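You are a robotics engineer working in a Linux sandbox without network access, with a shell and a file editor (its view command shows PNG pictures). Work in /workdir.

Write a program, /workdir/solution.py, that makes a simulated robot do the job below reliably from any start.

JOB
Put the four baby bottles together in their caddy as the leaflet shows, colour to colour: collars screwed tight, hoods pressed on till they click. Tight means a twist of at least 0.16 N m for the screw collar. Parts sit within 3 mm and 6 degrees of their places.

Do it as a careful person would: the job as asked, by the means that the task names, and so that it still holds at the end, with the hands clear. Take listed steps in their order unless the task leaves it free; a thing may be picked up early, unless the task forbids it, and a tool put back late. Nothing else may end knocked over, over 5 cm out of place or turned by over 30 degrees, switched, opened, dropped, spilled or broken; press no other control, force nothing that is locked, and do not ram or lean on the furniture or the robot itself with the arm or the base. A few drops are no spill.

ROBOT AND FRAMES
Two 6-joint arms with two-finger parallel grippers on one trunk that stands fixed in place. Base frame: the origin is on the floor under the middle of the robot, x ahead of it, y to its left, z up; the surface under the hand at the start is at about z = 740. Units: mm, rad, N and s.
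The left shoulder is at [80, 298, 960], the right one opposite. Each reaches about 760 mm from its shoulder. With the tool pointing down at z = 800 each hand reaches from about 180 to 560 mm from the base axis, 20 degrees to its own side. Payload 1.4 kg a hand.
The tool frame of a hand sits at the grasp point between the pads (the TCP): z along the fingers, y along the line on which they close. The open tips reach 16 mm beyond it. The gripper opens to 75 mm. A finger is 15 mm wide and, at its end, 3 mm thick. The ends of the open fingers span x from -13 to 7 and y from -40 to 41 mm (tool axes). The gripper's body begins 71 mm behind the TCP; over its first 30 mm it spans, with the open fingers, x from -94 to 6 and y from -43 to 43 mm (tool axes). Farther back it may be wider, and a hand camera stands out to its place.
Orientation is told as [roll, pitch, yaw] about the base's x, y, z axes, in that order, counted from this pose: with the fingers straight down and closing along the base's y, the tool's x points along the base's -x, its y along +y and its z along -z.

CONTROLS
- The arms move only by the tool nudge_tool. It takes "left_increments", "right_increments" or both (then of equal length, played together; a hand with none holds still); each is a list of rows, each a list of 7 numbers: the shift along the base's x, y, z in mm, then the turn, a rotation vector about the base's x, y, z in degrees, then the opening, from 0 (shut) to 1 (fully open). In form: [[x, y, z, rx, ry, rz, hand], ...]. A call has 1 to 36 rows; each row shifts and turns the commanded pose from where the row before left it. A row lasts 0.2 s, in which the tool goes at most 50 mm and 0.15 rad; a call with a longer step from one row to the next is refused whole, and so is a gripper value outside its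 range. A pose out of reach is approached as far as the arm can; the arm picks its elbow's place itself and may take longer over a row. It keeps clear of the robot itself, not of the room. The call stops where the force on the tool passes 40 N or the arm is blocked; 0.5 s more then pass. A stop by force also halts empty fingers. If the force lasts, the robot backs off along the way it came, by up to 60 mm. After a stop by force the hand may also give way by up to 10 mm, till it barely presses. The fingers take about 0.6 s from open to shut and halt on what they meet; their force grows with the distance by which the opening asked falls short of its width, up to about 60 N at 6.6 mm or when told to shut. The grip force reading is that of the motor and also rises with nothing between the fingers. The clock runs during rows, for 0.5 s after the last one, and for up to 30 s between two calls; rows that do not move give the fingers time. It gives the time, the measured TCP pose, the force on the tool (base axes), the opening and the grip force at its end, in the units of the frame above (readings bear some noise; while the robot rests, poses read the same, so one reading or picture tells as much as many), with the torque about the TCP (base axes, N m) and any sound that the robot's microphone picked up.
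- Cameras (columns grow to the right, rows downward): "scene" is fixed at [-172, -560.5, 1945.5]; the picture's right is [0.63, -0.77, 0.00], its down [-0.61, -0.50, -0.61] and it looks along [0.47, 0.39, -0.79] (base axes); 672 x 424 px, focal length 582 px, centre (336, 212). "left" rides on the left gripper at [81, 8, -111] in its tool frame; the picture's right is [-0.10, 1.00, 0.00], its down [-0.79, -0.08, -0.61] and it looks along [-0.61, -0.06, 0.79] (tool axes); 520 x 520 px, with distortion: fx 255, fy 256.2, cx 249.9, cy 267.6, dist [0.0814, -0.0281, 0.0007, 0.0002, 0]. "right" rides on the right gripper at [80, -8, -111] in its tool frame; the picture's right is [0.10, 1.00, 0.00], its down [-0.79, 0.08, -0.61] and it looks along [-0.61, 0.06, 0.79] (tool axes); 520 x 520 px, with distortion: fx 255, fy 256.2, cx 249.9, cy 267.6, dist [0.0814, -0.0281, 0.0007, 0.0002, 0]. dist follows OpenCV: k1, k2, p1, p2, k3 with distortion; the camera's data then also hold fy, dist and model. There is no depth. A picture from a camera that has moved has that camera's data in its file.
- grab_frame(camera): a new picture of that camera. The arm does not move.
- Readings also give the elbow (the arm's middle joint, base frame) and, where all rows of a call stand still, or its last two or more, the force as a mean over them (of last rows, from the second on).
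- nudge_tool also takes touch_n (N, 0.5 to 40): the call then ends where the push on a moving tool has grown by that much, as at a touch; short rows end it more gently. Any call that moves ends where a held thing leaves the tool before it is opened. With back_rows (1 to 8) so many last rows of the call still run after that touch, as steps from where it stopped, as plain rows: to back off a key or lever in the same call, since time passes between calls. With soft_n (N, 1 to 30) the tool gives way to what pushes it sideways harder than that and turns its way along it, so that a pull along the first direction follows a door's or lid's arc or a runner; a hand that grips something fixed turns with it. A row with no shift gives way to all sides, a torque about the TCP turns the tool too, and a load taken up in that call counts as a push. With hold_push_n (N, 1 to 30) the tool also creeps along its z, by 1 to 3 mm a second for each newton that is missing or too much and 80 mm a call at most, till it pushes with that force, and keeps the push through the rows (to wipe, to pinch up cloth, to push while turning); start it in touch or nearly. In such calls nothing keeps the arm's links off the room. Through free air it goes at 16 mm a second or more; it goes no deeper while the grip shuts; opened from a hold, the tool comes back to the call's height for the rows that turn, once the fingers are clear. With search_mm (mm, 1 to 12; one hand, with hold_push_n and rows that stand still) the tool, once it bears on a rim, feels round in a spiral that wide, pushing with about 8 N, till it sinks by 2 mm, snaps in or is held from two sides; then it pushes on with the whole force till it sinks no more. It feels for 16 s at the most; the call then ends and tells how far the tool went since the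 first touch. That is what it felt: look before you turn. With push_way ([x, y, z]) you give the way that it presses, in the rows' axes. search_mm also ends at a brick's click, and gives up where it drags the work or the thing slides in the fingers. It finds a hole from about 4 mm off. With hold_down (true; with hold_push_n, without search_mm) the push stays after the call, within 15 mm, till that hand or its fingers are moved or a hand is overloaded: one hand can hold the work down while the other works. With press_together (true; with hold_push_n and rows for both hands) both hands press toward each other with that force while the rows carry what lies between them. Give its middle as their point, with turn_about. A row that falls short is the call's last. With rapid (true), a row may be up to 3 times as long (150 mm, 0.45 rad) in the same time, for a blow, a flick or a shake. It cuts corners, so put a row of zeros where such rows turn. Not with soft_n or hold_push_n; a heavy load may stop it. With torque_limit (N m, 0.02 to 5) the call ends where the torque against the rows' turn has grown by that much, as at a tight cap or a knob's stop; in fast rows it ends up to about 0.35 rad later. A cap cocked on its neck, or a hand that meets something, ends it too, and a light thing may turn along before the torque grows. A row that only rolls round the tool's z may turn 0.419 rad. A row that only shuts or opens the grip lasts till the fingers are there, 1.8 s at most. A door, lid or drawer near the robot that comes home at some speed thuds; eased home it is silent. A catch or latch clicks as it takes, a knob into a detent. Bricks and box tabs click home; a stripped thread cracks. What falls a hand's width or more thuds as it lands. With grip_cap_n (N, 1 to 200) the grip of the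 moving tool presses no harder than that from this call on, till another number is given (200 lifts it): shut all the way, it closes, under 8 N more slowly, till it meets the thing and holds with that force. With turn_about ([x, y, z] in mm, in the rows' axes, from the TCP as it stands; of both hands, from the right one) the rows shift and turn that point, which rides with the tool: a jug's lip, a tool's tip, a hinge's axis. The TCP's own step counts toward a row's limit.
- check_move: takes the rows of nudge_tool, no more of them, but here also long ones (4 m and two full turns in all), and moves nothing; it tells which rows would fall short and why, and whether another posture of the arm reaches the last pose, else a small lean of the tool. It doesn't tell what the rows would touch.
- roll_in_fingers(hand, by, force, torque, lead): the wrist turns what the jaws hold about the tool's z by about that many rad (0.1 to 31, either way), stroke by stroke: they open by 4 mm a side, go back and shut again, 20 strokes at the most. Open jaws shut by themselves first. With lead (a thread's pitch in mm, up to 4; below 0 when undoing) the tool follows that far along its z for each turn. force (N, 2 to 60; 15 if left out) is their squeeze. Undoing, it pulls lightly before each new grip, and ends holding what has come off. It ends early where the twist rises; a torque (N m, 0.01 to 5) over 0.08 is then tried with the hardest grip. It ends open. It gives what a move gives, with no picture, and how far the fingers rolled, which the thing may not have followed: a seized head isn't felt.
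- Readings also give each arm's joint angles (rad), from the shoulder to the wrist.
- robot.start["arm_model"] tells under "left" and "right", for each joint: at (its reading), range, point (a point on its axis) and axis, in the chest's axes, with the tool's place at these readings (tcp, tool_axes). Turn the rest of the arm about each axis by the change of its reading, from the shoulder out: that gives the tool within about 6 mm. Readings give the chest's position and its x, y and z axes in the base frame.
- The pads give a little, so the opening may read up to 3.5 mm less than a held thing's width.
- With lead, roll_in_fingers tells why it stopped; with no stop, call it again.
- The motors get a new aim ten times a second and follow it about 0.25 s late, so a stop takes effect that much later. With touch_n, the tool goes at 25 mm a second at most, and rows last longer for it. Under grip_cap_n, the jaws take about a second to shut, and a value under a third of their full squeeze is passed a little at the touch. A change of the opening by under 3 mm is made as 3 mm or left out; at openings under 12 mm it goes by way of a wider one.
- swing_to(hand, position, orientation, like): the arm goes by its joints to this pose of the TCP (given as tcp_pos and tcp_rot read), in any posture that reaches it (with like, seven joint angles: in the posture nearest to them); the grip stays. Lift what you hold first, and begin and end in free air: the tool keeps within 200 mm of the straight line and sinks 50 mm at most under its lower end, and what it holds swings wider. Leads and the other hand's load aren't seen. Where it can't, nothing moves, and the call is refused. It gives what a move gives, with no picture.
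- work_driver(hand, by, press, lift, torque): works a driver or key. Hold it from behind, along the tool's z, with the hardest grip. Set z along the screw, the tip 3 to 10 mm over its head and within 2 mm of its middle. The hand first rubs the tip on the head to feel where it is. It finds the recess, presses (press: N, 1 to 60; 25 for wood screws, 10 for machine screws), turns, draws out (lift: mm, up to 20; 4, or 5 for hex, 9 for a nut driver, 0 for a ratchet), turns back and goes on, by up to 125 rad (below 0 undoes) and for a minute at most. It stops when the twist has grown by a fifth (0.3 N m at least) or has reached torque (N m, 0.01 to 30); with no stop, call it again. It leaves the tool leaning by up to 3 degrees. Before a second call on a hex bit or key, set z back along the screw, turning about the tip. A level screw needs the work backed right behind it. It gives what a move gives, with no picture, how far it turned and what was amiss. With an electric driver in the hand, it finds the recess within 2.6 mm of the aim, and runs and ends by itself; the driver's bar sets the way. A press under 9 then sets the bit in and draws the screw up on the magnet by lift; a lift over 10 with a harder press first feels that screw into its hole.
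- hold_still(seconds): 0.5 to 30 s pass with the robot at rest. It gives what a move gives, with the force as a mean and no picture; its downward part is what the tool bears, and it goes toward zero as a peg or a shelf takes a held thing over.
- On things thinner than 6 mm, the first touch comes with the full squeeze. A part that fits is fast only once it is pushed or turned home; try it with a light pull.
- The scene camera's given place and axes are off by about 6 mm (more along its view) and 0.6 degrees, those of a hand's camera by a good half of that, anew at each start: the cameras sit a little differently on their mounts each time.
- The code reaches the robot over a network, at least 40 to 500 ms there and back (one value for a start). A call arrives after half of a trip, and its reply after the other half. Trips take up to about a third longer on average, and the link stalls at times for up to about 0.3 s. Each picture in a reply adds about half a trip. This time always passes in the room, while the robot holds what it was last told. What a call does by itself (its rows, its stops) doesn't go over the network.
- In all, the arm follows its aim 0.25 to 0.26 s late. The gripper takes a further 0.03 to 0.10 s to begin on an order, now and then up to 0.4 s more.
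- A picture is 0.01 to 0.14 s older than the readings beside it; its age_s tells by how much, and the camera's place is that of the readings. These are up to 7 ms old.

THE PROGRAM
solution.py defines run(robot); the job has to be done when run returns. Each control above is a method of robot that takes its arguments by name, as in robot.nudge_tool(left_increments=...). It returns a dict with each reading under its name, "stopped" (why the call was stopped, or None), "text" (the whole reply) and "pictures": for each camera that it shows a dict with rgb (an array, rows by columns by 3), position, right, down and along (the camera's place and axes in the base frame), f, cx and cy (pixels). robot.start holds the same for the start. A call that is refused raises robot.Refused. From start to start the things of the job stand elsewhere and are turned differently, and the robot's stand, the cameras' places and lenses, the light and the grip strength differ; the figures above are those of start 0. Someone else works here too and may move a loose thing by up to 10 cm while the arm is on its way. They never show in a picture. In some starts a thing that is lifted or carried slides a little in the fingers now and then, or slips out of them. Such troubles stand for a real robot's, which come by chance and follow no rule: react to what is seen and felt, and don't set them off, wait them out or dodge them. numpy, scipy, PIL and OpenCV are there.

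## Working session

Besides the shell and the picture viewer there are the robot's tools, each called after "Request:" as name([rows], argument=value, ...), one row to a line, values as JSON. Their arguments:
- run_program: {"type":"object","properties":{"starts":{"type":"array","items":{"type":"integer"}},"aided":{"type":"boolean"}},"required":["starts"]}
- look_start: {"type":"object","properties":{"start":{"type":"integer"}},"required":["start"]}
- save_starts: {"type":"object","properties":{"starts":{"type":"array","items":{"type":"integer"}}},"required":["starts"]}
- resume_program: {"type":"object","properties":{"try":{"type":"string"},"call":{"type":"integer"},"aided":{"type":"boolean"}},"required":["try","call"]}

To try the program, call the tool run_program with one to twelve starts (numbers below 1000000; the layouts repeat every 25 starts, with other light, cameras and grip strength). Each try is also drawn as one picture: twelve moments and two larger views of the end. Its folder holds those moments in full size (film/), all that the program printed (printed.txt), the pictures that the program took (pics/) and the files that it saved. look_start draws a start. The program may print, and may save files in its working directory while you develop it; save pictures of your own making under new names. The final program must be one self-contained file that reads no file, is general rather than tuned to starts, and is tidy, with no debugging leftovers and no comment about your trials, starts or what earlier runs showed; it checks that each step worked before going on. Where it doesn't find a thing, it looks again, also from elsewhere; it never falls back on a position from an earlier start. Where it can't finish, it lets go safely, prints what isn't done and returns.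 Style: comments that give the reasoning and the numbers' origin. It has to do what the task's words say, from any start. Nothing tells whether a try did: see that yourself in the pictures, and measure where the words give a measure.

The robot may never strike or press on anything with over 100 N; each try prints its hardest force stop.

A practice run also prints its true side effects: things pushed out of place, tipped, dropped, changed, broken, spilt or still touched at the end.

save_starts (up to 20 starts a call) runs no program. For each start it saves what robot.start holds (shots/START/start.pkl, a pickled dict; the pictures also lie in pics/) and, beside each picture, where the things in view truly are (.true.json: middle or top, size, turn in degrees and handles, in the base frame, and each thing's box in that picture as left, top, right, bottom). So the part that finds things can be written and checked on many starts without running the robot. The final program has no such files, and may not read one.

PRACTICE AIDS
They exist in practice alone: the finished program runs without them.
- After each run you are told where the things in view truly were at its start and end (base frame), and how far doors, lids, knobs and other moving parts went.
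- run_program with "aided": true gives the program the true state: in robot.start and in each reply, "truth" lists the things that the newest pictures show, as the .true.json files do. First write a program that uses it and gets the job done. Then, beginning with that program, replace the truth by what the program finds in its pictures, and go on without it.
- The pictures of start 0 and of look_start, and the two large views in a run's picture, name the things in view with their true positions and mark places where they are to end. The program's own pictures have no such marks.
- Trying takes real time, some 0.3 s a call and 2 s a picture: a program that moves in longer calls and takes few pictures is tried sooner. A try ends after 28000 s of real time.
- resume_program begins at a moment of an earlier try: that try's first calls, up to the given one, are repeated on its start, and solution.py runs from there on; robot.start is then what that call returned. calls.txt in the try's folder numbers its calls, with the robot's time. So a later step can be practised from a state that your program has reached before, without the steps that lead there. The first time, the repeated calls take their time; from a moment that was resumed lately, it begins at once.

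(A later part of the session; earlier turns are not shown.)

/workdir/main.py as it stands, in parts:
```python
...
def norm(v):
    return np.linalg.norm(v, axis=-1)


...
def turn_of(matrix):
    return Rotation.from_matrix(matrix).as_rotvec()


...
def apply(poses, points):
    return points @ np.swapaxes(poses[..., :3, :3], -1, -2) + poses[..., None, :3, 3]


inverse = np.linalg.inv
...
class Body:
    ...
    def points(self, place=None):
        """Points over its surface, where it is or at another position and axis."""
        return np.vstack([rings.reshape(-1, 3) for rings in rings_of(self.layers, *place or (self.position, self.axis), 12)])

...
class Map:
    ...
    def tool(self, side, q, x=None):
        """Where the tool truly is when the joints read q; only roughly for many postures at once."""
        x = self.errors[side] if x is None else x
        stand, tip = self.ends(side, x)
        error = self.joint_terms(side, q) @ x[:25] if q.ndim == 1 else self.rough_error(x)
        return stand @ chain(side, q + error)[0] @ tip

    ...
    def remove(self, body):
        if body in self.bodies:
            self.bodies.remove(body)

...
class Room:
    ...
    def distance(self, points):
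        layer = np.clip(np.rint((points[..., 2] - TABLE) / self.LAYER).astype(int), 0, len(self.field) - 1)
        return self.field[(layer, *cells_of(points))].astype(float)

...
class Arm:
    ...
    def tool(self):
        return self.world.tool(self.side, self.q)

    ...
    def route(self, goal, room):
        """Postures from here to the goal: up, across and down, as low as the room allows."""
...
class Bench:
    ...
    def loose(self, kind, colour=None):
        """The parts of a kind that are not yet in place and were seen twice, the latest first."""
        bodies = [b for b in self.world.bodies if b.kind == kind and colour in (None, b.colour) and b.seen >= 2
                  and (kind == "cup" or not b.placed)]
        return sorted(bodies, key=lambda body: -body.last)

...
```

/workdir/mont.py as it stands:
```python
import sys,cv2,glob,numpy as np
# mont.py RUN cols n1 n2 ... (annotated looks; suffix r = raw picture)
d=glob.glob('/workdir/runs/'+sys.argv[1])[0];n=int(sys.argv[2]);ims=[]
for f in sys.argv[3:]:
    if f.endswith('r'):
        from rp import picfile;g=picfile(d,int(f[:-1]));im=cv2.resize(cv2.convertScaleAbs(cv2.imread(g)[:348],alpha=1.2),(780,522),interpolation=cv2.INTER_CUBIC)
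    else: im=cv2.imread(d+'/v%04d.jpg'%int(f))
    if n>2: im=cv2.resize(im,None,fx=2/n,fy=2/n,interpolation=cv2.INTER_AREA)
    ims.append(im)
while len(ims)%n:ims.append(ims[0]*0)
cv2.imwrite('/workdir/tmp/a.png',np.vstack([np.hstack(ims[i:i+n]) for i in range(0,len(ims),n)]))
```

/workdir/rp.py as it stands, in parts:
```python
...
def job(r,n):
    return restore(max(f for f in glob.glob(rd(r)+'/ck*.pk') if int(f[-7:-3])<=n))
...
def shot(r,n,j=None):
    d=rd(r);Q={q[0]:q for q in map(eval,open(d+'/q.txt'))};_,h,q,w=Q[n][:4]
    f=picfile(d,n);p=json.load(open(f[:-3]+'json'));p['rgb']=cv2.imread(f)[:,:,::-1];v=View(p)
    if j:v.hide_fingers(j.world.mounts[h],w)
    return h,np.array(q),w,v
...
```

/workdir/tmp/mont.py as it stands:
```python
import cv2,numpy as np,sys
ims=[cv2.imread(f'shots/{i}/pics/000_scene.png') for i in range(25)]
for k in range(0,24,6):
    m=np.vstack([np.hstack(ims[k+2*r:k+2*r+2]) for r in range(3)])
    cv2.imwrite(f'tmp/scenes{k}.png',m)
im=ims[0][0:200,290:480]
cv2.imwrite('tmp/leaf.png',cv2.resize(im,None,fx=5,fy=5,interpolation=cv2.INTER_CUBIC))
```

View /workdir/tmp/a.png

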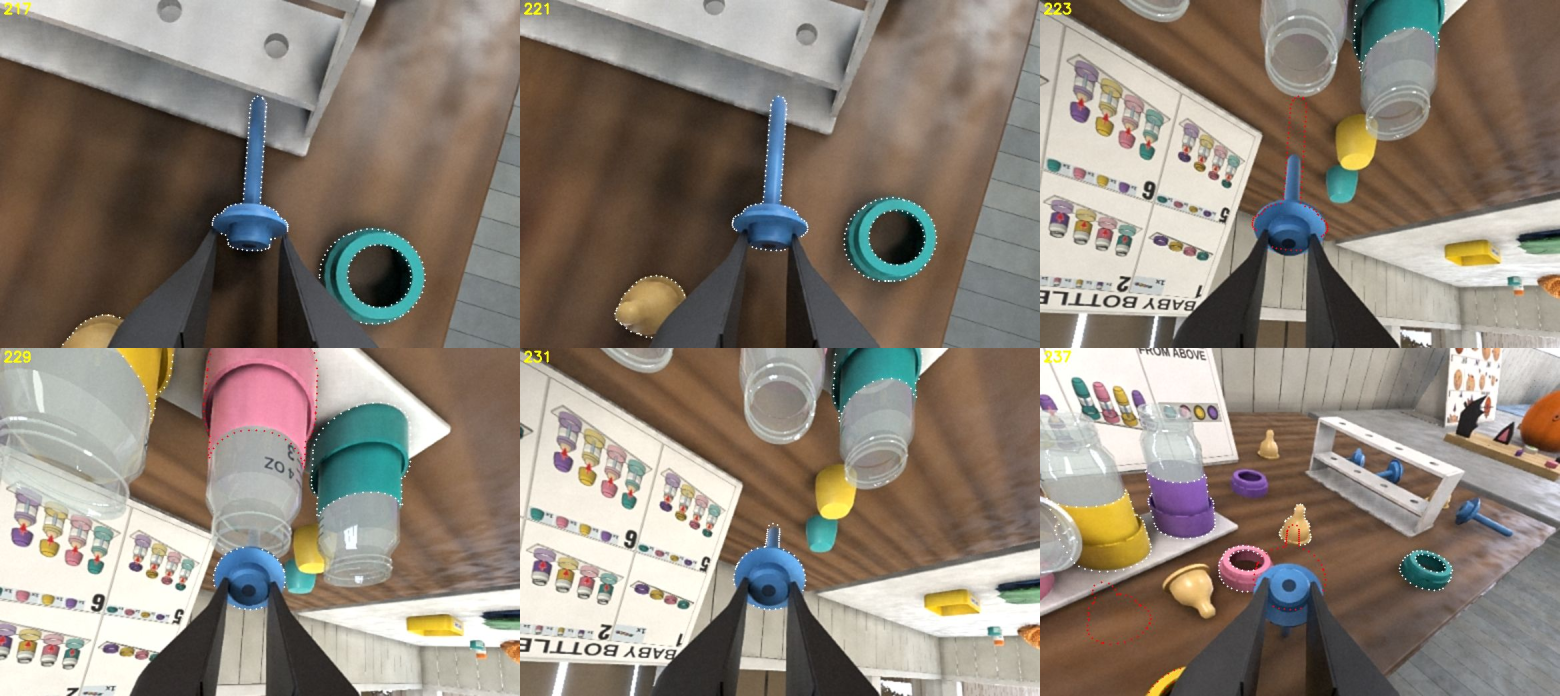

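```bash
cd /workdir && cat rp.py; cat src/1_base.py | sed -n 1,200p
```

```text
import sys,glob,json,time;sys.path.insert(0,'/workdir')
import devmain as M
from devmain import *
np.set_printoptions(precision=2,suppress=True,linewidth=170)
def rd(r):return glob.glob('/workdir/runs/'+r)[0]
def job(r,n):
    return restore(max(f for f in glob.glob(rd(r)+'/ck*.pk') if int(f[-7:-3])<=n))
def picfile(d,n):
    G=[int(l.split()[0]) for l in open(d+'/calls.txt') if 'grab_frame' in l]
    F=sorted((f for f in glob.glob(d+'/pics/*.png') if not f.split('/')[-1].startswith('000_')),key=lambda f:int(f.split('/')[-1].split('_')[0]))
    return F[G.index(n)-len(G)]
def shot(r,n,j=None):
    d=rd(r);Q={q[0]:q for q in map(eval,open(d+'/q.txt'))};_,h,q,w=Q[n][:4]
    f=picfile(d,n);p=json.load(open(f[:-3]+'json'));p['rgb']=cv2.imread(f)[:,:,::-1];v=View(p)
    if j:v.hide_fingers(j.world.mounts[h],w)
    return h,np.array(q),w,v
def looks(r):return [q[0] for q in map(eval,open(rd(r)+'/q.txt'))]
def zoom(v,S,al=None,f=4,half=70,reach=3):
    c=v.project(S[0].middle[None])[0];al=al or S
    A=np.array([[f,0,f*(half-c[0])],[0,f,f*(half-c[1])]],np.float32)
    im=cv2.warpAffine(np.clip(v.image*1.2,0,255).astype(np.uint8)[:,:,::-1],A,(2*half*f,2*half*f),flags=cv2.INTER_CUBIC)
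    for s in S:
        if s.colour:
            p,n=open_outline(v,s,al)
            if not len(p):continue
            o,_=find_edges(v,s.colour,p,n,reach)
            for x,e in zip(v.project(p),o):cv2.circle(im,tuple(np.rint(A@np.r_[x,1]).astype(int)),1,(0,0,255) if e!=e else (255,255,255) if abs(e)<1.1 else (0,255,255),-1)
    return im
def show(ims,n=3):
    ims=list(ims)
    while len(ims)%n:ims.append(ims[0]*0)
    cv2.imwrite('/workdir/tmp/a.png',np.vstack([np.hstack(ims[i:i+n]) for i in range(0,len(ims),n)]))
"""Put four baby bottles together in their caddy, in the leaflet's order.

The leaflet's steps are: bottles into the cups of their colour, then vents, teats,
collars (screwed tight) and hoods (pressed till they click).

The arms' readings are off by millimetres and degrees, so everything is found with the
hand cameras.  Every part is a solid of revolution whose outline is fitted in each
picture, and one Kalman filter learns from these fits both where the parts are and how
the readings err.  A planner picks the arm and the grip for each part and sets a part
down on the way where no single grip serves both ends.

Units: mm, rad, N, N m.  A pose is a 4 x 4 matrix.
"""
import copy
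from collections import namedtuple

import cv2
import numpy as np
from scipy import ndimage
from scipy.optimize import least_squares, linear_sum_assignment
from scipy.spatial.transform import Rotation

# --------------------------------------------------------------------------- the things

TABLE = 740.0
UP = np.array([0.0, 0.0, 1.0])
COLOURS = ("teal", "pink", "yellow", "purple")      # in the order of the caddy's cups

# Hue (degrees) from, to; saturation from, to; least value.  The bands hold after a white
# balance on the grey gripper.  The wooden top lies at hue 20 to 31, just under the teats.
BANDS = {"teal": (160, 194, .35, 1, .10), "pink": (325, 357, .22, .7, .2),
         "yellow": (41, 60, .56, 1, .15), "purple": (250, 295, .25, 1, .12),
         "blue": (200, 226, .33, 1, .15), "tan": (32.5, 42, .33, .62, .3)}

# Outlines as (radius, height over the face that the part sits on), measured in calibrated pictures.
# "bottle" is the coloured sleeve and "clear" the see-through rest, which only hides things.
PROFILES = {kind: np.array([(0, points[0][1]), *points, (0, points[-1][1])], float) for kind, points in {
    "cup": [(32, 6.8), (32.1, 31.7)],
    "bottle": [(24.4, 0), (27.1, 2.8), (27.3, 54)],
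    "clear": [(26.3, 54), (26.3, 77), (21.5, 85), (21.5, 100)],
    "vent": [(2.5, -76.1), (4.6, -72.5), (4.8, -7.6), (15, -5.8), (17.6, -.1), (20.3, 0), (20.5, 2.2),
             (12.8, 2.2), (11.2, 11.4)],
    "teat": [(20.1, .5), (20.6, 1.5), (16, 3), (16.9, 10.1), (14.8, 17.2), (10.6, 21.6), (6.6, 26),
             (5.9, 30.1), (6.4, 34.5), (4.7, 38.3), (1.9, 39.5)],
    "collar": [(27.4, 0), (27.3, 9.5), (24.6, 12), (24, 17.3)],
    "hood": [(27.4, 0), (27.5, 10.2), (26.2, 22), (24, 35.7), (18.8, 47.4)]}.items()}
# Circles inside an outline where the colour ends: the two rims of a hole, the sleeve's top.
RIMS = {"cup": [(29.3, 29.9), (28.8, 6.9)], "collar": [(17.2, 17.8), (17.2, 16.5)], "bottle": [(26.3, 53.8)]}
RADIUS = {kind: profile[:, 0].max() for kind, profile in PROFILES.items()}
HEIGHT = {kind: profile[-1, 1] for kind, profile in PROFILES.items()}
HEIGHT["bottle"] = HEIGHT["clear"]

# How a part can lie about: its axis' angle from the vertical (degrees), and the height of
# that face's middle over the table.  A vent lies on its flange and tip, or hangs in the rack.
RESTS = {"cup": [(0, 0)], "bottle": [(0, 0)], "vent": [(78, 20), (0, 85.5)], "teat": [(0, 0)],
         "collar": [(0, 0)], "hood": [(0, 0)]}
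# For each kind: the height of its seat over the cup's foot (a bottle) or the bottle's (the rest);
# the rise from which it goes straight down; the rise just short of the first touch; and the rise
# at which it is let go.  A squeezed teat is too narrow for the vent's knob, and slides home once free.
Seat = namedtuple("Seat", "height rise near release")
SEATS = {"bottle": Seat(8.0, 37, 29, -.5), "vent": Seat(100.0, 91, 11, -.5), "teat": Seat(101.5, 24, 11.5, 11.5),
         "collar": Seat(95.0, 57, 12, -.5), "hood": Seat(102.0, 50, 9, -.5)}
KINDS = {"blue": ("vent",), "tan": ("teat",), **{c: ("cup", "bottle", "collar", "hood") for c in COLOURS}}
# Half length, half width and height, measured in pictures: the caddy's base, the rack's frame and its foot.
PLATE, RACK, RACK_FOOT = np.array([(168, 40, 8), (116, 23, 80), (116, 33, 5)])
WORK_AREA = np.array([(190.0, -680.0), (900.0, 680.0)])     # as far as any hand can get


# --------------------------------------------------------------------------- geometry

def unit(v):
    return v / np.maximum(np.linalg.norm(v, axis=-1, keepdims=True), 1e-12)


def norm(v):
    return np.linalg.norm(v, axis=-1)


def cross(a, b):
    """np.cross without its overhead, which would rule the time of the outline fits."""
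    return a[..., [1, 2, 0]] * b[..., [2, 0, 1]] - a[..., [2, 0, 1]] * b[..., [1, 2, 0]]


def turn(vector):
    return Rotation.from_rotvec(vector).as_matrix()


def turn_of(matrix):
    return Rotation.from_matrix(matrix).as_rotvec()


def about(axis, angle):
    """Rotation matrices about x, y or z (axis 0, 1, 2) for one angle or an array of them."""
    i, j = (axis + 1) % 3, (axis + 2) % 3
    matrix = np.zeros(np.shape(angle) + (3, 3))
    matrix[..., axis, axis] = 1
    matrix[..., i, i] = matrix[..., j, j] = np.cos(angle)
    matrix[..., j, i] = np.sin(angle)
    matrix[..., i, j] = -np.sin(angle)
    return matrix


def swing(a, b):
    """The least rotation vector that takes direction a to direction b."""
    normal = cross(a, b)
    return unit(normal) * np.arctan2(norm(normal), a @ b)


def pose(rotation, position):
    result = np.zeros(np.broadcast_shapes(np.shape(rotation)[:-2], np.shape(position)[:-1]) + (4, 4))
    result[..., :3, :3], result[..., :3, 3], result[..., 3, 3] = rotation, position, 1
    return result


def shifted(poses, shift):
    return pose(poses[..., :3, :3], poses[..., :3, 3] + shift)


def along(position, axis):
    """A pose at this position whose z is the axis."""
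    x = unit(cross(np.array([0.0, 1, 0] if abs(axis[1]) < .9 else [1.0, 0, 0]), axis))
    return pose(np.c_[x, cross(axis, x), axis], position)


def apply(poses, points):
    return points @ np.swapaxes(poses[..., :3, :3], -1, -2) + poses[..., None, :3, 3]


inverse = np.linalg.inv

# --------------------------------------------------------------------------- kinematics

# Lengths and ranges are those of robot.start["arm_model"]; its third joint is fixed.
SIDE = {"left": 1, "right": -1}
SHOULDER = {side: np.array([60.0, 300.0 * sign, 960.0]) for side, sign in SIDE.items()}
UPPER_ARM, FOREARM, STRAIGHT = 264.0, np.hypot(245, 60), np.arctan2(60, 245)
WRIST = np.array([44.0, 0.0, 166.3])                # from the wrist's centre to the TCP, tool axes
LOW = np.array([-2.583, -1.536, STRAIGHT, -1.536, .035, -2.059])
HIGH = np.array([3.019, 2.059, 3.054, 1.536, 3.107, 2.059])
DOWN = np.diag([-1.0, 1.0, -1.0])                   # the tool with its fingers straight down


def chain(side, q):
    """The tool's pose for joint angles q (one set or many), with each joint's axis and a point on it."""
    sign, q = SIDE[side], np.moveaxis(q, -1, 0)
    rotation = about(2, -sign * q[0])
    place = SHOULDER[side] + 0 * rotation[..., 2]
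    axes, points = [-sign * rotation[..., 2]], [place]
    for link, angle in (((20, 0, 0), q[1]), ((0, 0, 264), q[2] - np.pi / 2), ((245, 0, 60), q[3] - np.pi / 2)):
        place = place + rotation @ link
        axes.append(rotation[..., 1])
        points.append(place)
        rotation = rotation @ about(1, angle)
    place = place + rotation @ (0, 0, -74)
    rotation = rotation @ about(0, sign * (q[4] - np.pi / 2))
    axes += [sign * rotation[..., 0], sign * rotation[..., 2]]
    rotation = rotation @ about(2, sign * q[5]) @ DOWN
    return pose(rotation, place + rotation @ WRIST), np.stack(axes, -2), np.stack(points + [place, place], -2)


def fold(out, up):
    """Shoulder and elbow angles that put the forearm's end so far out and up; nan where too far."""
    span = np.hypot(out, up)
    with np.errstate(invalid="ignore"):
        return (np.arctan2(out, up) - np.arccos((UPPER_ARM ** 2 + span ** 2 - FOREARM ** 2) / (2 * UPPER_ARM * span)),
                np.pi + STRAIGHT - np.arccos((UPPER_ARM ** 2 + FOREARM ** 2 - span ** 2) / (2 * UPPER_ARM * FOREARM)))


def solve_chain(side, poses):
    """Joint angles for one tool pose or many (elbow up); nan where the arm is too short."""
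    sign = SIDE[side]
    wrist = poses[..., :3, 3] - poses[..., :3, :3] @ WRIST - SHOULDER[side]
    heading = np.arctan2(wrist[..., 1], wrist[..., 0])
    m = about(2, -heading) @ poses[..., :3, :3] @ DOWN
    pitch = np.arctan2(m[..., 0, 2], m[..., 2, 2])
    q1, q2 = fold(norm(wrist[..., :2]) - 20 + 74 * np.sin(pitch), wrist[..., 2] + 74 * np.cos(pitch))
    return np.stack([-sign * heading, q1, q2, pitch - q1 - q2 + np.pi,
                     np.pi / 2 - sign * np.arcsin(np.clip(m[..., 1, 2], -1, 1)),
                     sign * np.arctan2(m[..., 1, 0], m[..., 1, 1])], -1)


def levers(side, q, point=None):
    """The Jacobian: how a point riding on the tool (mm) and the tool (rad) move with each joint."""
    tool, axes, points = chain(side, q)
    point = tool[..., None, :3, 3] if point is None else point
    return np.swapaxes(np.concatenate([cross(axes, point - points), axes], -1), -1, -2)


def raised(q, height):
    """The posture with the hand so much higher, drawn in or leant out where the arm has to."""
    fore = q[1] + q[2] - STRAIGHT
    out = UPPER_ARM * np.sin(q[1]) + FOREARM * np.sin(fore)
    up = UPPER_ARM * np.cos(q[1]) + FOREARM * np.cos(fore)
    longest = max(np.hypot(out, up), UPPER_ARM + FOREARM - 12)
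    q1, q2 = fold(min(out, np.sqrt(longest ** 2 - (up + height) ** 2)), up + height)
    return np.array([q[0], q1, q2, min(q[1] + q[2] + q[3] - q1 - q2, max(q[3], HIGH[3] - .05)), q[4], q[5]])
```

```bash
cd /workdir && sed -n 150,220p wrap.py; sed -n 215,226p runs/053_start10/calls.txt | cut -c1-400
```

```text
    hook(Job, 'return_caddy', lambda s: ck(s, 'return_caddy'))
    hook(Job, 'drag', lambda s, b: L(' drag', B(b)))
    hook(Job, 'make_room', lambda s, b, *a: L(' make_room', B(b)))
    hook(Bench, 'set_aside', lambda s, b, *a: L(' set_aside', B(b)))
    hook(Job, 'fit', lambda s, kind: ck(s, 'fit', kind))
    hook(Job, 'bring_caddy', lambda s: L('== caddy', s.caddy()[:2, 3], [round(min(norm((c.position - x)[:2]) for x in SHOULDER.values())) for c in s.cups.values()]))
    hook(Job, 'find_all', lambda s: ck(s, 'find_all', len(s.world.bodies)), lambda s, r: L('found', {k: len(s.loose(k)) for k in STEPS}, len(s.world.bodies)))
    hook(Job, 'seated', after=lambda s, r, b, c: L(' seated', r, b.position - s.cups[c].position, B(b)))
    hook(Job, 'stroke', after=lambda s, r, *a: L(' stroke', r.side, 'lean', np.degrees(BAND.leans[r.lean]).round(), 'deg', 4 * len(r.spins) - 4, 'N', r.press))
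    ALOG = open('a.txt', 'w', buffering=1)
    hook(Arm, 'play', after=lambda s, r, aims, **k: ALOG.write(repr((P.n, s.side, len(aims), s.aim.round(5).tolist(), s.q.tolist(), s.sag.round(5).tolist(), bool(s.pushed.any()), bool(r), np.round(aims[-2] if len(aims) > 1 else aims[-1], 5).tolist())) + '\n'))
    hook(Trouble, '__init__', lambda s, *a: L('TROUBLE', *a))
plain_run = run
def run(robot):
    global P, T0, QLOG
    T0 = time.time(); QLOG = open('q.txt', 'w', buffering=1)
    pick = None
    if RESUME and robot.start['clock'] > 1:
        def off(f):
            j = restore(f)
            return sum(norm(a.q - np.delete(np.array(robot.start[k + '_joint angles']), 2)) for k, a in j.arms.items())
        pick = min(('/workdir/runs/%s/ck%04d.pk' % (r.split(':')[0], int(r.split(':')[1])) for r in RESUME.split(',')), key=off)
    P = Proxy(robot, int(pick[-7:-3]) if pick else 0); install()
    if pick:
        job = restore(pick, P); Job.survey = lambda s: None; Job.__new__ = lambda c, *a: job; Job.__init__ = lambda *a: None
        if job.cups: Job.find_all = lambda s: True
    if UNTIL:
        f = Job.fit
        def fit(s, kind):
            if kind == UNTIL: raise KeyboardInterrupt
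            return f(s, kind)
        Job.fit = fit
    try: plain_run(P)
    except KeyboardInterrupt: pass
    except Exception: traceback.print_exc(file=P.log); print(traceback.format_exc()[-600:])
    L('END'); print('END calls', P.n, 'clock', round(P.clock), 'real', round(time.time() - T0), 'wait', round(P.wait))
215 402.9 s nudge_tool
216 405.1 s nudge_tool
217 405.2 s grab_frame
218 407.0 s nudge_tool
219 408.6 s nudge_tool
220 409.9 s nudge_tool
221 410.0 s grab_frame
222 416.3 s nudge_tool
223 416.4 s grab_frame
224 419.0 s nudge_tool
225 423.0 s nudge_tool
226 425.2 s nudge_tool
```

```bash
cd /workdir && cat > tmp/i1.py <<'EOF'
from rp import *
r='053_start10';j=job(r,208);h,q,w,v=shot(r,221,j)
arm=j.arms[h];arm.q=q;arm.width=w;arm.opening=0
b=min(j.loose('vent'),key=lambda b:norm(b.position-(432,-336,760)))
j.world.remove(b)
class Ld:pass
l=Ld();l.body=b;a=np.radians(-42.6);l.inside=(np.array([8.5,0,18.5]),np.array([np.sin(a),0,-np.cos(a)]));arm.load=l
room=j.room()
path=arm.route(np.array([.62,.6,1.40,.29,1.58,-.01]),room)
load=b.points(l.inside)
print('rack',j.ground.rack[:3,3],np.degrees(turn_of(j.ground.rack[:3,:3])))
for q in path[:16]:
    T=j.world.tool(h,q);tip=apply(T,(l.inside[0]-76*l.inside[1])[None])[0]
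    print(T[:3,3],'tip',tip,'in rack',apply(inverse(j.ground.rack),tip[None])[0],room.distance(apply(T,load)).min())
EOF
./py tmp/i1.py; grep -n "^(22[0-6]" runs/053_start10/a.txt | cut -c1-200
```

```text
rack [ 530.1  -418.96  740.  ] [  0.     0.   179.26]
[ 430.17 -290.58  798.08] tip [ 452.32 -381.73  779.78] in rack [ 78.25 -36.22  39.78] 12.0
[ 433.04 -289.08  813.69] tip [ 455.19 -380.24  795.4 ] in rack [ 75.4  -37.75  55.4 ] 15.0
[ 436.19 -287.32  838.99] tip [ 458.35 -378.48  820.69] in rack [ 72.27 -39.55  80.69] 15.0
[ 437.65 -286.18  872.89] tip [ 459.8  -377.34  854.6 ] in rack [ 70.83 -40.71 114.6 ] 30.0
[ 436.04 -286.39  906.82] tip [ 458.19 -377.55  888.54] in rack [ 72.44 -40.48 148.54] 30.0
[ 431.43 -287.92  940.48] tip [ 453.58 -379.08  922.19] in rack [ 77.02 -38.89 182.19] 30.0
[ 428.73 -285.85  962.43] tip [ 449.97 -376.9   942.62] in rack [ 80.67 -41.02 202.62] 30.0
[ 435.72 -272.88  959.86] tip [ 454.25 -363.24  934.85] in rack [ 76.57 -54.74 194.85] 30.0
[ 442.9  -258.95  957.59] tip [ 459.06 -348.01  926.87] in rack [ 71.96 -70.03 186.87] 30.0
[ 450.24 -244.04  955.72] tip [ 464.42 -331.09  918.89] in rack [ 66.81 -87.02 178.89] 30.0
[ 457.73 -228.1   954.37] tip [ 470.34 -312.4   911.14] in rack [  61.13 -105.78  171.14] 30.0
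[ 465.32 -211.12  953.68] tip [ 476.79 -291.88  903.86] in rack [  54.95 -126.39  163.86] 30.0
[ 472.92 -193.11  953.78] tip [ 483.68 -269.48  897.33] in rack [  48.35 -148.87  157.33] 30.0
[ 480.45 -174.07  954.81] tip [ 490.9  -245.2   891.84] in rack [  41.45 -173.24  151.84] 30.0
[ 487.79 -154.05  956.9 ] tip [ 498.29 -219.07  887.65] in rack [  34.39 -199.46  147.65] 30.0
[ 494.82 -133.09  960.19] tip [ 505.69 -191.16  885.05] in rack [  27.36 -227.47  145.05] 30.0
140:(220, 'right', 3, [0.4182, 0.75531, 1.88786, 0.62094, 2.29494, -1.32808], [0.419, 0.771, 1.883, 0.623, 2.299, -1.323], [-0.0008, -0.00345, 0.00229, -0.0006, 0.00077, 0.00207], False, False, [0.418
141:(222, 'right', 27, [0.62042, 0.63828, 1.15467, 0.61103, 1.57023, -0.00836], [0.618, 0.651, 1.143, 0.621, 1.569, -0.014], [-0.0008, -0.00345, 0.00229, -0.0006, 0.00077, 0.00207], False, False, [0.6
142:(224, 'right', 8, [0.61736, 0.64528, 1.17585, 0.5885, 1.57536, -0.01013], [0.616, 0.654, 1.169, 0.593, 1.576, -0.012], [-0.0008, -0.00345, 0.00229, -0.0006, 0.00077, 0.00207], False, False, [0.615
143:(225, 'right', 17, [0.62134, 0.69904, 1.4069, 0.30126, 1.57659, -0.00806], [0.62, 0.705, 1.396, 0.297, 1.576, -0.01], [0.00028, -0.00609, 0.00457, -0.00255, 7e-05, 0.00197], False, False, [0.61945
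144:(226, 'right', 8, [0.62187, 0.6991, 1.41006, 0.30467, 1.57685, -0.00807], [0.621, 0.702, 1.401, 0.295, 1.578, -0.01], [0.00081, -0.00602, 0.00773, 0.00086, 0.00033, 0.00196], False, False, [0.6199
```

```bash
cd /workdir && W=240 ./lg 053_start15 0 9999 'TROUBLE|END|!!|put |take |slide|set_aside|make_room|drag' | head -30; echo; W=240 ./lg 053_start15 180 215
```

```text
 43 80 slide_caddy [485.9 -1.1] -90.0
 58 104 take grip 55 lean 12.0 open 75 cost 0.0 0.1 seat [494.4 42.9 748.1]
 69 122 put q [55. 101. 93. 95. 161. -5.]
 99 178 take grip 55 lean 18.0 open 75 cost 0.1 0.1 seat [492.7 123.8 748.5]
 110 196 put q [41. 73. 145. 62. 169. 19.]
 133 238 take grip 55 lean 24.0 open 75 cost 0.1 0.1 seat [497.2 -39.5 748.3]
 144 254 put q [67. 100. 98. 71. 155. -17.]
 161 284 take grip 55 lean 66.0 open 75 cost 2.2 1.0 RELAY [310. -30. 740.]
 169 302 TROUBLE the left arm stopped: something is in the way
 170 304 take grip 55 lean 66.0 open 75 cost 5.9 1.0 RELAY [310. -30. 740.]
 177 314 TROUBLE a place is out of reach
 178 317 make_room purple bottle [809.3 325. 740.4] t0 s27
 182 326 TROUBLE there is no way to bring the purple bottle
 182 326 make_room purple bottle [808.1 324.2 740.1] t0 s29
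 186 337 TROUBLE there is no way to bring the purple bottle
 186 337 make_room purple bottle [807.7 324.1 740.] t1 s31
 190 346 TROUBLE there is no way to bring the purple bottle
 190 346 make_room purple bottle [807.5 324.1 739.9] t1 s33
 194 356 TROUBLE there is no way to bring the purple bottle
 194 356 make_room purple bottle [807.4 324.2 739.9] t1 s35
 198 366 TROUBLE there is no way to bring the purple bottle
 198 366 make_room purple bottle [807.3 324.1 739.8] t1 s37
 202 375 TROUBLE there is no way to bring the purple bottle
 202 375 make_room purple bottle [807.3 324.2 739.8] t1 s39
 206 385 TROUBLE there is no way to bring the purple bottle
 206 385 make_room purple bottle [807.2 324.1 739.8] t1 s41
 210 395 TROUBLE there is no way to bring the purple bottle
 210 395 make_room purple bottle [807. 324.1 739.8] t1 s43
 214 404 TROUBLE there is no way to bring the purple bottle
 214 404 make_room purple bottle [807. 324. 739.8] t1 s45

 180 323 look l n3
 182 326 look l n1
 182 326 TROUBLE there is no way to bring the purple bottle
 182 326 == fit bottle real 228 wait 181
 182 326 search
 182 326 make_room purple bottle [808.1 324.2 740.1] t0 s29
 182 326 inspect [808.1 324.2 740.1]
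 184 332 look l n3
 186 337 look l n2
 186 337 TROUBLE there is no way to bring the purple bottle
 186 337 == fit bottle real 237 wait 185
 186 337 search
 186 337 make_room purple bottle [807.7 324.1 740.] t1 s31
 186 337 inspect [807.7 324.1 740.]
 188 343 look l n1
 190 346 look l n3
 190 346 TROUBLE there is no way to bring the purple bottle
 190 346 == fit bottle real 247 wait 189
 190 346 search
 190 346 make_room purple bottle [807.5 324.1 739.9] t1 s33
 190 346 inspect [807.5 324.1 739.9]
 192 352 look l n1
 194 356 look l n1
 194 356 TROUBLE there is no way to bring the purple bottle
 194 356 == fit bottle real 257 wait 193
 194 356 search
 194 356 make_room purple bottle [807.4 324.2 739.9] t1 s35
 194 356 inspect [807.4 324.2 739.9]
 196 363 look l n1
 198 366 look l n3
 198 366 TROUBLE there is no way to bring the purple bottle
 198 366 == fit bottle real 267 wait 197
 198 366 search
 198 366 make_room purple bottle [807.3 324.1 739.8] t1 s37
 198 366 inspect [807.3 324.1 739.8]
 200 372 look l n1
 202 375 look l n1
 202 375 TROUBLE there is no way to bring the purple bottle
 202 375 == fit bottle real 276 wait 201
 202 375 search
 202 375 make_room purple bottle [807.3 324.2 739.8] t1 s39
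 202 375 inspect [807.3 324.2 739.8]
 204 382 look l n1
 206 385 look l n3
 206 385 TROUBLE there is no way to bring the purple bottle
 206 385 == fit bottle real 286 wait 206
 206 385 search
 206 385 make_room purple bottle [807.2 324.1 739.8] t1 s41
 206 385 inspect [807.2 324.1 739.8]
 208 391 look l n1
 210 395 look l n2
 210 395 TROUBLE there is no way to bring the purple bottle
 210 395 == fit bottle real 297 wait 209
 210 395 search
 210 395 make_room purple bottle [807. 324.1 739.8] t1 s43
 210 395 inspect [807. 324.1 739.8]
 212 401 look l n1
 214 404 look l n3
 214 404 TROUBLE there is no way to bring the purple bottle
 214 404 == fit bottle real 308 wait 213
 214 404 search
 214 404 make_room purple bottle [807. 324. 739.8] t1 s45
 214 404 inspect [807. 324. 739.8]
```

```bash
cd /workdir && W=200 ./lg 053_start18 0 9999 'TROUBLE|END|!!|take |slide|set_aside|make_room|drag' | head -24; echo; W=200 ./lg 053_start22 0 9999 'TROUBLE|END|!!|take |slide|set_aside|make_room|drag|caddy|stroke' | cut -c1-150| head -90
```

```text
 79 175 set_aside yellow collar [422.2 -70.2 740.3] t0 s7
 80 180 take grip 3 lean 6.0 open 72 cost 0.0 0.0 RELAY [355. -450. 740.]
 111 239 slide_caddy [490.3 83.3] -93.0
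 128 271 take grip 55 lean 12.0 open 75 cost 0.0 0.0 seat [506.6 116.6 748.]
 153 308 take grip 55 lean 18.0 open 75 cost 0.1 0.1 seat [512.8 198.1 748.2]
 179 347 take grip 55 lean 18.0 open 75 cost 0.1 0.1 seat [499.6 35.3 748.2]
 202 384 take grip 55 lean 24.0 open 75 cost 0.1 0.1 seat [492.7 -46.4 748.3]
 235 447 take grip 2.7 lean 48.0 open 36 cost 0.3 0.5 seat [507.4 116.1 847.7]
 260 488 take grip 2.7 lean 48.0 open 36 cost 3.8 0.5 seat [491.7 -45.9 848.2]
 283 526 take grip 2.7 lean 36.0 open 36 cost 0.4 0.3 seat [500.3 36.8 847.9]
 318 590 make_room blue vent [664.2 -359.8 759.9] t78 s11
 322 602 TROUBLE there is no way to bring the blue vent
 322 602 make_room blue vent [664.2 -359.8 759.9] t78 s13
 326 616 TROUBLE there is no way to bring the blue vent
 326 616 make_room blue vent [664.2 -359.8 759.9] t78 s15
 330 632 TROUBLE there is no way to bring the blue vent
 330 632 make_room blue vent [664.2 -359.8 759.9] t78 s17
 334 649 TROUBLE there is no way to bring the blue vent
 334 649 make_room blue vent [664.2 -359.8 760.] t78 s19
 338 664 TROUBLE there is no way to bring the blue vent
 338 664 make_room blue vent [664.2 -359.8 760.] t78 s21
 342 682 TROUBLE there is no way to bring the blue vent
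 342 682 make_room blue vent [664.2 -359.8 760.] t78 s23
 346 699 TROUBLE there is no way to bring the blue vent

 44 95 == caddy [623.3 -81.7] [628, 622, 588, 563]
 44 95 slide_caddy [581.3 -87.7] -72.0
 59 130 find_caddy
 61 133 caddy [581.7 -87.7] -73.0 home [42. 21.1]
 61 133 == caddy [581.7 -87.7] [555, 568, 561, 566]
 61 133 take grip 55 lean 24.0 open 75 cost 0.1 0.1 seat [545.2 29.8 748.1]
 85 182 take grip 55 lean 30.0 open 75 cost 0.2 0.2 seat [570.3 -48. 748.3]
 109 228 take grip 55 lean 30.0 open 75 cost 0.2 0.2 seat [618.6 -204.8 748.6]
 132 272 take grip 55 lean 48.0 open 75 cost 0.5 0.5 seat [595.1 -127.5 748.4]
 156 318 take grip 2.7 lean 48.0 open 36 cost 0.3 0.5 seat [547.3 29.8 848.]
 191 386 take grip 2.7 lean 42.0 open 36 cost 0.6 0.4 seat [619.1 -206.7 847.5]
 252 515 take grip -46 lean -84.0 open 22 cost 0.1 0.1 RELAY [359.6 -49.6 760.]
 272 566 take grip 2.7 lean 36.0 open 36 cost 0.4 0.3 seat [570.3 -49.6 848.1]
 296 616 take grip -46 lean 126.0 open 22 cost 0.7 0.5 RELAY [370. -45.3 760.]
 319 668 take grip 2.7 lean 60.0 open 36 cost 0.3 0.8 seat [596.7 -127.5 847.7]
 345 718 take grip 4.5 lean 30.0 open 52 cost 0.2 0.2 seat [619.1 -206.4 849.1]
 381 788 take grip 4.5 lean 30.0 open 52 cost 0.2 0.2 seat [570. -49.3 849.5]
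 405 836 take grip 4.5 lean 30.0 open 52 cost 0.2 0.2 seat [597.1 -126.9 849.4]
 432 886 make_room tan teat [698.9 -512.9 740.6] t0 s8
 436 899 TROUBLE there is no way to bring the tan teat
 436 899 make_room tan teat [698.7 -512.9 740.6] t0 s10
 440 911 TROUBLE there is no way to bring the tan teat
 440 911 make_room tan teat [698.7 -513. 740.6] t0 s12
 444 923 TROUBLE there is no way to bring the tan teat
 444 923 make_room tan teat [698.6 -512.9 740.6] t0 s14
 448 935 TROUBLE there is no way to bring the tan teat
 448 935 make_room tan teat [698.6 -513. 740.7] t0 s16
 452 948 TROUBLE there is no way to bring the tan teat
 452 948 make_room tan teat [698.5 -512.9 740.7] t0 s18
 456 960 TROUBLE there is no way to bring the tan teat
 456 960 make_room tan teat [698.5 -513. 740.7] t0 s20
 460 972 TROUBLE there is no way to bring the tan teat
 460 972 make_room tan teat [698.4 -512.9 740.7] t0 s22
 464 985 TROUBLE there is no way to bring the tan teat
 464 985 take grip 26 lean 48.0 open 34 cost 3.6 0.4 RELAY [415. 165. 740.]
 491 1048 take grip 4.5 lean 30.0 open 52 cost 0.2 0.2 seat [546.9 30.6 849.6]
 517 1097 take grip 3 lean 30.0 open 72 cost 0.2 0.2 seat [547. 30.5 843.]
 550 1161 stroke left lean 36.0 deg 108 N 12
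 614 1318 stroke left lean 24.0 deg 60 N 22
 647 1386 !! stopped in row 5 (left hand): the torque grew by the amount asked; the commanded pose is now the measured one []
 652 1398 take grip 3 lean 30.0 open 72 cost 0.2 0.2 seat [597.1 -126.8 843.]
 686 1464 stroke right lean 36.0 deg 108 N 12
 750 1621 stroke right lean 24.0 deg 60 N 22
 785 1695 !! stopped in row 4 (right hand): the torque grew by the amount asked; the commanded pose is now the measured one []
 788 1698 take grip 3 lean 30.0 open 72 cost 0.2 0.3 seat [619.3 -205.5 843.2]
 816 1746 stroke right lean 36.0 deg 108 N 12
 888 1926 stroke right lean 24.0 deg 36 N 20
 961 2071 TROUBLE the purple collar does not get tight
 961 2071 stroke right lean 24.0 deg 36 N 20
1037 2220 TROUBLE the purple collar does not get tight
1037 2220 TROUBLE no arm can turn the purple collar
1037 2220 TROUBLE no arm can turn the purple collar
1037 2220 TROUBLE no arm can turn the purple collar
1037 2220 TROUBLE no arm can turn the purple collar
1037 2220 TROUBLE no arm can turn the purple collar
1037 2220 TROUBLE no arm can turn the purple collar
1037 2220 TROUBLE no arm can turn the purple collar
1037 2220 TROUBLE no arm can turn the purple collar
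1037 2220 TROUBLE no arm can turn the purple collar
1037 2220 TROUBLE no arm can turn the purple collar
1037 2220 TROUBLE no arm can turn the purple collar
1037 2220 TROUBLE no arm can turn the purple collar
1037 2220 TROUBLE no arm can turn the purple collar
1037 2220 TROUBLE no arm can turn the purple collar
1037 2220 TROUBLE no arm can turn the purple collar
1037 2220 TROUBLE no arm can turn the purple collar
1037 2220 TROUBLE no arm can turn the purple collar
1037 2220 TROUBLE too many tries went wrong
1038 2228 END
```

```bash
cd /workdir && W=240 ./lg 053_start15 159 178; echo; W=200 ./lg 053_start22 884 961 'press|twist|stroke|TROUBLE|shut'
```

```text
 161 284 look l n11 | -yellow cup [497.3 -39.2 740.4] t0 s28 T [4.1 5.2 -0.4] tilt 0 | +yellow bottle [496.2 -37.3 748.5] t0 s2 T [4.8 5.3 -0.5] tilt 0
 161 284 == fit bottle real 202 wait 164
 161 284 seated True [-1.1 1.9 8.1] yellow bottle [496.2 -37.3 748.5] t0 s2
 161 284 seated True [-1.1 1.9 8.1] yellow bottle [496.2 -37.3 748.5] t0 s2
 161 284 == fit bottle real 202 wait 164
 161 284 search
 161 284 take grip 55 lean 66.0 open 75 cost 2.2 1.0 RELAY [310. -30. 740.]
 161 284 approach left purple bottle [803.2 324.8 740.4] t0 s22 q [-3. 146. 52. -3. 158. -8.]
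 163 290 look l n1 | +purple bottle [803.3 324.8 740.4] t0 s23 T [2.7 4.2 -0.4] tilt 0
 165 293 look l n1 | +purple bottle [803.5 324.8 740.4] t0 s24 T [2.5 4.2 -0.4] tilt 0
 169 302 TROUBLE the left arm stopped: something is in the way
 170 304 == fit bottle real 211 wait 171
 170 304 search
 170 304 take grip 55 lean 66.0 open 75 cost 5.9 1.0 RELAY [310. -30. 740.]
 170 304 approach left purple bottle [803.5 324.8 740.4] t0 s24 q [0. 148. 47. -1. 173. -1.]
 173 308 look l n1 | +purple bottle [803.5 324.8 740.4] t0 s25 T [2.5 4.2 -0.4] tilt 0
 175 311 look l n1 | +purple bottle [803.6 324.9 740.3] t0 s26 T [2.4 4.1 -0.3] tilt 0
 177 314 look l n1 | +purple bottle [809.3 325. 740.4] t0 s27 T [-3.3 4. -0.4] tilt 0
 177 314 TROUBLE a place is out of reach
 178 317 == fit bottle real 219 wait 176
 178 317 search
 178 317 make_room purple bottle [809.3 325. 740.4] t0 s27
 178 317 inspect [809.3 325. 740.4]

 884 1919 press 12 27 F [3.7, 0.9, 12.7] M [-0.03, -0.09, 0.15] tcp [613.2 -197.5 850.1] w 53.0
 885 1920 press 8.0 3 F [-10.7, -3.3, -0.8] M [0.03, -0.03, 0.02] tcp [614.8 -201.8 853.9] w 53.0
 887 1924 twist None {} purple collar [619.5 -207.1 837.6] t1 s11 
 888 1926 stroke right lean 24.0 deg 36 N 20
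 899 1948 shut 53.6 60.0
 900 1950 press 20.0 4 F [-6.3, -1.1, 17.5] M [-0.05, -0.14, 0.04] tcp [615.3 -209.7 853.6] w 53.6
 901 1953 press 20 9 F [-3.9, -1.7, 18.0] M [-0.11, -0.08, 0.18] tcp [614.7 -205.5 852.7] w 53.6
 902 1954 press 13.333333333333332 3 F [4.7, 1.5, 0.2] M [0.02, -0.03, 0.08] tcp [618.2 -207.7 860.2] w 53.6
 904 1957 twist None {} purple collar [619.8 -206. 837.6] t1 s15 
 912 1975 shut 53.0 60.4
 913 1977 press 20.0 4 F [-7.5, -1.9, 17.4] M [0.11, -0.21, 0.15] tcp [611.7 -205.6 849.7] w 53.0
 914 1980 press 20 9 F [-6.8, -1.7, 17.4] M [-0.1, 0.03, 0.15] tcp [613.1 -204.6 849.9] w 53.0
 915 1982 press 13.333333333333332 3 F [5.3, 0.2, 0.5] M [-0.03, 0.02, 0.11] tcp [616.1 -203.8 857.1] w 53.0
 917 1984 twist None {} purple collar [619. -206.3 837.6] t1 s16 
 925 2002 shut 52.0 60.1
 926 2004 press 20.0 4 F [1.5, 0.2, 18.2] M [-0.08, -0.23, 0.08] tcp [613.2 -207.5 852.5] w 52.0
 927 2007 press 20 9 F [-7.6, -1.0, 17.7] M [-0.26, -0.13, 0.17] tcp [612.8 -204.5 852.4] w 52.0
 928 2009 press 13.333333333333332 3 F [-9.1, -2.1, 0.4] M [-0.08, -0.02, 0.08] tcp [616. -206.1 858.8] w 52.0
 930 2012 twist None {'torque_limit': 0.17} purple collar [618.6 -205.7 837.6] t1 s17 
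 934 2019 shut 52.9 60.1
 935 2021 press 20.0 4 F [-4.6, -0.5, 18.0] M [-0.01, -0.11, 0.01] tcp [614.7 -207.7 852.] w 52.9
 936 2025 press 20 9 F [-6.2, -0.4, 18.5] M [-0.13, -0.16, 0.18] tcp [613.7 -204.3 851.1] w 52.8
 937 2026 press 13.333333333333332 3 F [1.6, 1.2, 0.1] M [-0.01, 0.05, 0.14] tcp [616.4 -204.5 858.2] w 52.8
 939 2029 twist None {'torque_limit': 0.17} purple collar [620. -206.1 837.6] t1 s18 
 944 2039 shut 51.8 60.2
 945 2041 press 20.0 4 F [1.0, -0.6, 19.4] M [0.15, 0.07, 0.03] tcp [610.1 -208.8 853.8] w 51.8
 946 2045 press 20 9 F [-5.6, -1.5, 17.6] M [0.1, -0.18, 0.14] tcp [608.7 -202.2 853.5] w 51.8
 947 2047 press 13.333333333333332 3 F [-10.9, -3.2, -2.8] M [0.03, -0.04, 0.07] tcp [611.7 -202.1 860.4] w 51.8
 949 2049 twist None {'torque_limit': 0.17} purple collar [619.6 -204.7 837.6] t1 s19 
 954 2059 shut 52.9 60.3
 955 2061 press 20.0 4 F [-7.8, -1.0, 17.6] M [0.01, -0.11, -0.08] tcp [612.6 -205.9 851.2] w 52.9
 956 2064 press 20 9 F [-4.6, -2.1, 17.9] M [-0.07, -0.13, 0.17] tcp [613. -202.9 851.3] w 52.7
 957 2066 press 13.333333333333332 3 F [-13.5, -3.3, 0.0] M [-0.01, -0.01, 0.06] tcp [616.2 -202.5 857.6] w 52.7
 959 2069 twist None {'torque_limit': 0.17} purple collar [619.4 -205.1 837.6] t1 s20 
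 961 2071 TROUBLE the purple collar does not get tight
 961 2071 stroke right lean 24.0 deg 36 N 20
```

```bash
cd /workdir && W=200 ./lg 053_start23 0 9999 'TROUBLE|END|!!|take |slide|set_aside|make_room|drag|found|caddy' | head -14; echo; W=220 ./lg 053_start24 0 9999 'TROUBLE|END|!!|take |slide|set_aside|make_room|drag|found|caddy' | head -30
```

```text
 68 169 found {'bottle': 4, 'vent': 3, 'teat': 4, 'collar': 4, 'hood': 4} 23
 80 214 == caddy [489.6 -60.3] [491, 513, 473, 445]
 80 214 slide_caddy [489.6 -60.4] -90.0
 93 239 find_caddy
 95 242 caddy [489.7 -60.5] -90.0 home [0.2 0.]
 106 276 == caddy [489.8 -60.6] [491, 513, 473, 445]
 116 306 take grip 55 lean 12.0 open 75 cost 0.0 0.0 seat [489.9 62.4 748.]
 153 387 take grip 55 lean 24.0 open 75 cost 0.1 0.1 seat [490.6 -20.1 748.1]
 182 453 take grip 55 lean 36.0 open 75 cost 0.3 0.3 seat [490. -183.7 748.2]
 219 538 take grip 55 lean 48.0 open 75 cost 0.5 0.5 seat [490.3 -101.9 748.2]
 280 678 TROUBLE a vent is missing
 310 760 TROUBLE a vent is missing
 344 874 TROUBLE a vent is missing
 377 971 TROUBLE a vent is missing

 44 94 found {'bottle': 4, 'vent': 4, 'teat': 4, 'collar': 4, 'hood': 4} 24
 44 94 == caddy [583.8 55.1] [538, 562, 597, 572]
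 44 94 set_aside tan teat [482.9 -80.3 740.2] t0 s10
 44 94 take grip 4.5 lean 6.0 open 52 cost 0.0 0.0 RELAY [430. -210. 740.]
 67 138 == caddy [583.2 55.] [538, 562, 596, 572]
 67 138 slide_caddy [547.8 73.1] -110.0
 80 163 find_caddy
 82 166 caddy [549.8 67.2] -110.0 home [36.2 19.7]
 82 166 == caddy [549.8 67.2] [544, 540, 548, 514]
 83 172 take grip 55 lean 24.0 open 75 cost 0.1 0.1 seat [563.6 105.4 748.3]
 113 226 take grip 55 lean 24.0 open 75 cost 0.1 0.1 seat [592. 182.6 748.3]
 141 280 take grip 55 lean 24.0 open 75 cost 0.1 0.2 seat [536.6 28.5 748.5]
 165 322 take grip 55 lean 30.0 open 75 cost 0.2 0.2 seat [509. -48.8 748.6]
 190 373 take grip 2.7 lean 24.0 open 36 cost 0.3 0.1 seat [508.4 -47.9 848.2]
 214 415 take grip 2.7 lean 66.0 open 36 cost 1.9 1.0 seat [536.2 27.7 848.]
 243 485 TROUBLE the fingers closed to 0 mm on the blue vent
 246 490 !! None ['heard: thud']
 246 490 take grip 2.7 lean 66.0 open 36 cost 1.0 1.0 seat [536.2 27.8 848.2]
 251 499 TROUBLE the blue vent is not where it was
 283 582 TROUBLE a vent is missing
 318 679 TROUBLE a vent is missing
 353 782 TROUBLE a vent is missing
 388 883 TROUBLE a vent is missing
 420 983 TROUBLE a vent is missing
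 455 1102 TROUBLE a vent is missing
 488 1200 TROUBLE a vent is missing
 522 1308 TROUBLE a vent is missing
 557 1419 TROUBLE a vent is missing
 591 1531 TROUBLE a vent is missing
 625 1637 TROUBLE a vent is missing
```

```bash
cd /workdir && W=240 ./lg 053_start24 212 252; ./py mont.py 053_start24 4 $(awk -F'[(,]' '$2>=214 && $2<=251 {print $2}' runs/053_start24/q.txt | head -12)
```

```text
 214 415 look r n8 | +purple bottle [508.8 -48. 748.4] t0 s6 T [-2.8 5. -0.4] tilt 0 | +blue vent [507.7 -48.6 849.2] t2 s2 T [-1.7 5.6 -0.9] tilt 0
 214 415 == fit vent real 279 wait 219
 214 415 seated True [-1.2 -0.6 100.9] blue vent [507.7 -48.6 849.2] t2 s2
 214 415 seated True [-1.2 -0.6 100.9] blue vent [507.7 -48.6 849.2] t2 s2
 214 415 == fit vent real 279 wait 219
 214 415 search
 214 415 take grip 2.7 lean 66.0 open 36 cost 1.9 1.0 seat [536.2 27.7 848.]
 214 415 approach right blue vent [339. -324.6 761.9] t76 s4 q [-46. 106. 153. 126. 75. -97.]
 216 422 look r n6 | +blue vent [337.6 -328.3 763.1] t74 s5 T [-0.5 3.8 -3.6] tilt 73
 218 425 look r n5 | +blue vent [337.4 -329.2 763.6] t73 s6 T [-0.4 4.6 -4.1] tilt 73
 223 438 settle 5 off [0.3 1.4 5.8]
 224 438 look r n4 | +blue vent [332.6 -327.7 763.8] t73 s7 T [0.1 3.7 -4.8] tilt 72
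 229 452 settle 5 off [1.7 1. 3.4]
 230 452 look r n4 | +blue vent [332.4 -327.2 764.1] t73 s8 T [0.3 3.2 -5.1] tilt 72
 235 465 settle 5 off [1.9 0.1 3.]
 236 465 look r n3 | +blue vent [332.2 -327.4 764.4] t73 s9 T [0.5 3.4 -5.4] tilt 72
 241 479 settle 5 off [1.3 1. 3.1]
 242 479 look r n4 | +blue vent [332.1 -327.2 764.5] t73 s10 T [0.6 3.2 -5.5] tilt 72
 243 485 shut 0.0 9.7
 243 485 TROUBLE the fingers closed to 0 mm on the blue vent
 246 490 !! None ['heard: thud']
 246 490 == fit vent real 317 wait 250
 246 490 search
 246 490 take grip 2.7 lean 66.0 open 36 cost 1.0 1.0 seat [536.2 27.8 848.2]
 246 490 approach right blue vent [332.1 -327.2 764.5] t73 s10 q [-20. 59. 200. 64. 138. -7.]
 249 496 look r n2 | -blue vent [332.1 -327.2 764.5] t73 s10 
 251 499 look r n3 | Xblue vent [332.1 -327.2 764.5] t73 s10 
 251 499 TROUBLE the blue vent is not where it was
 252 502 == fit vent real 327 wait 255
 252 502 search
```

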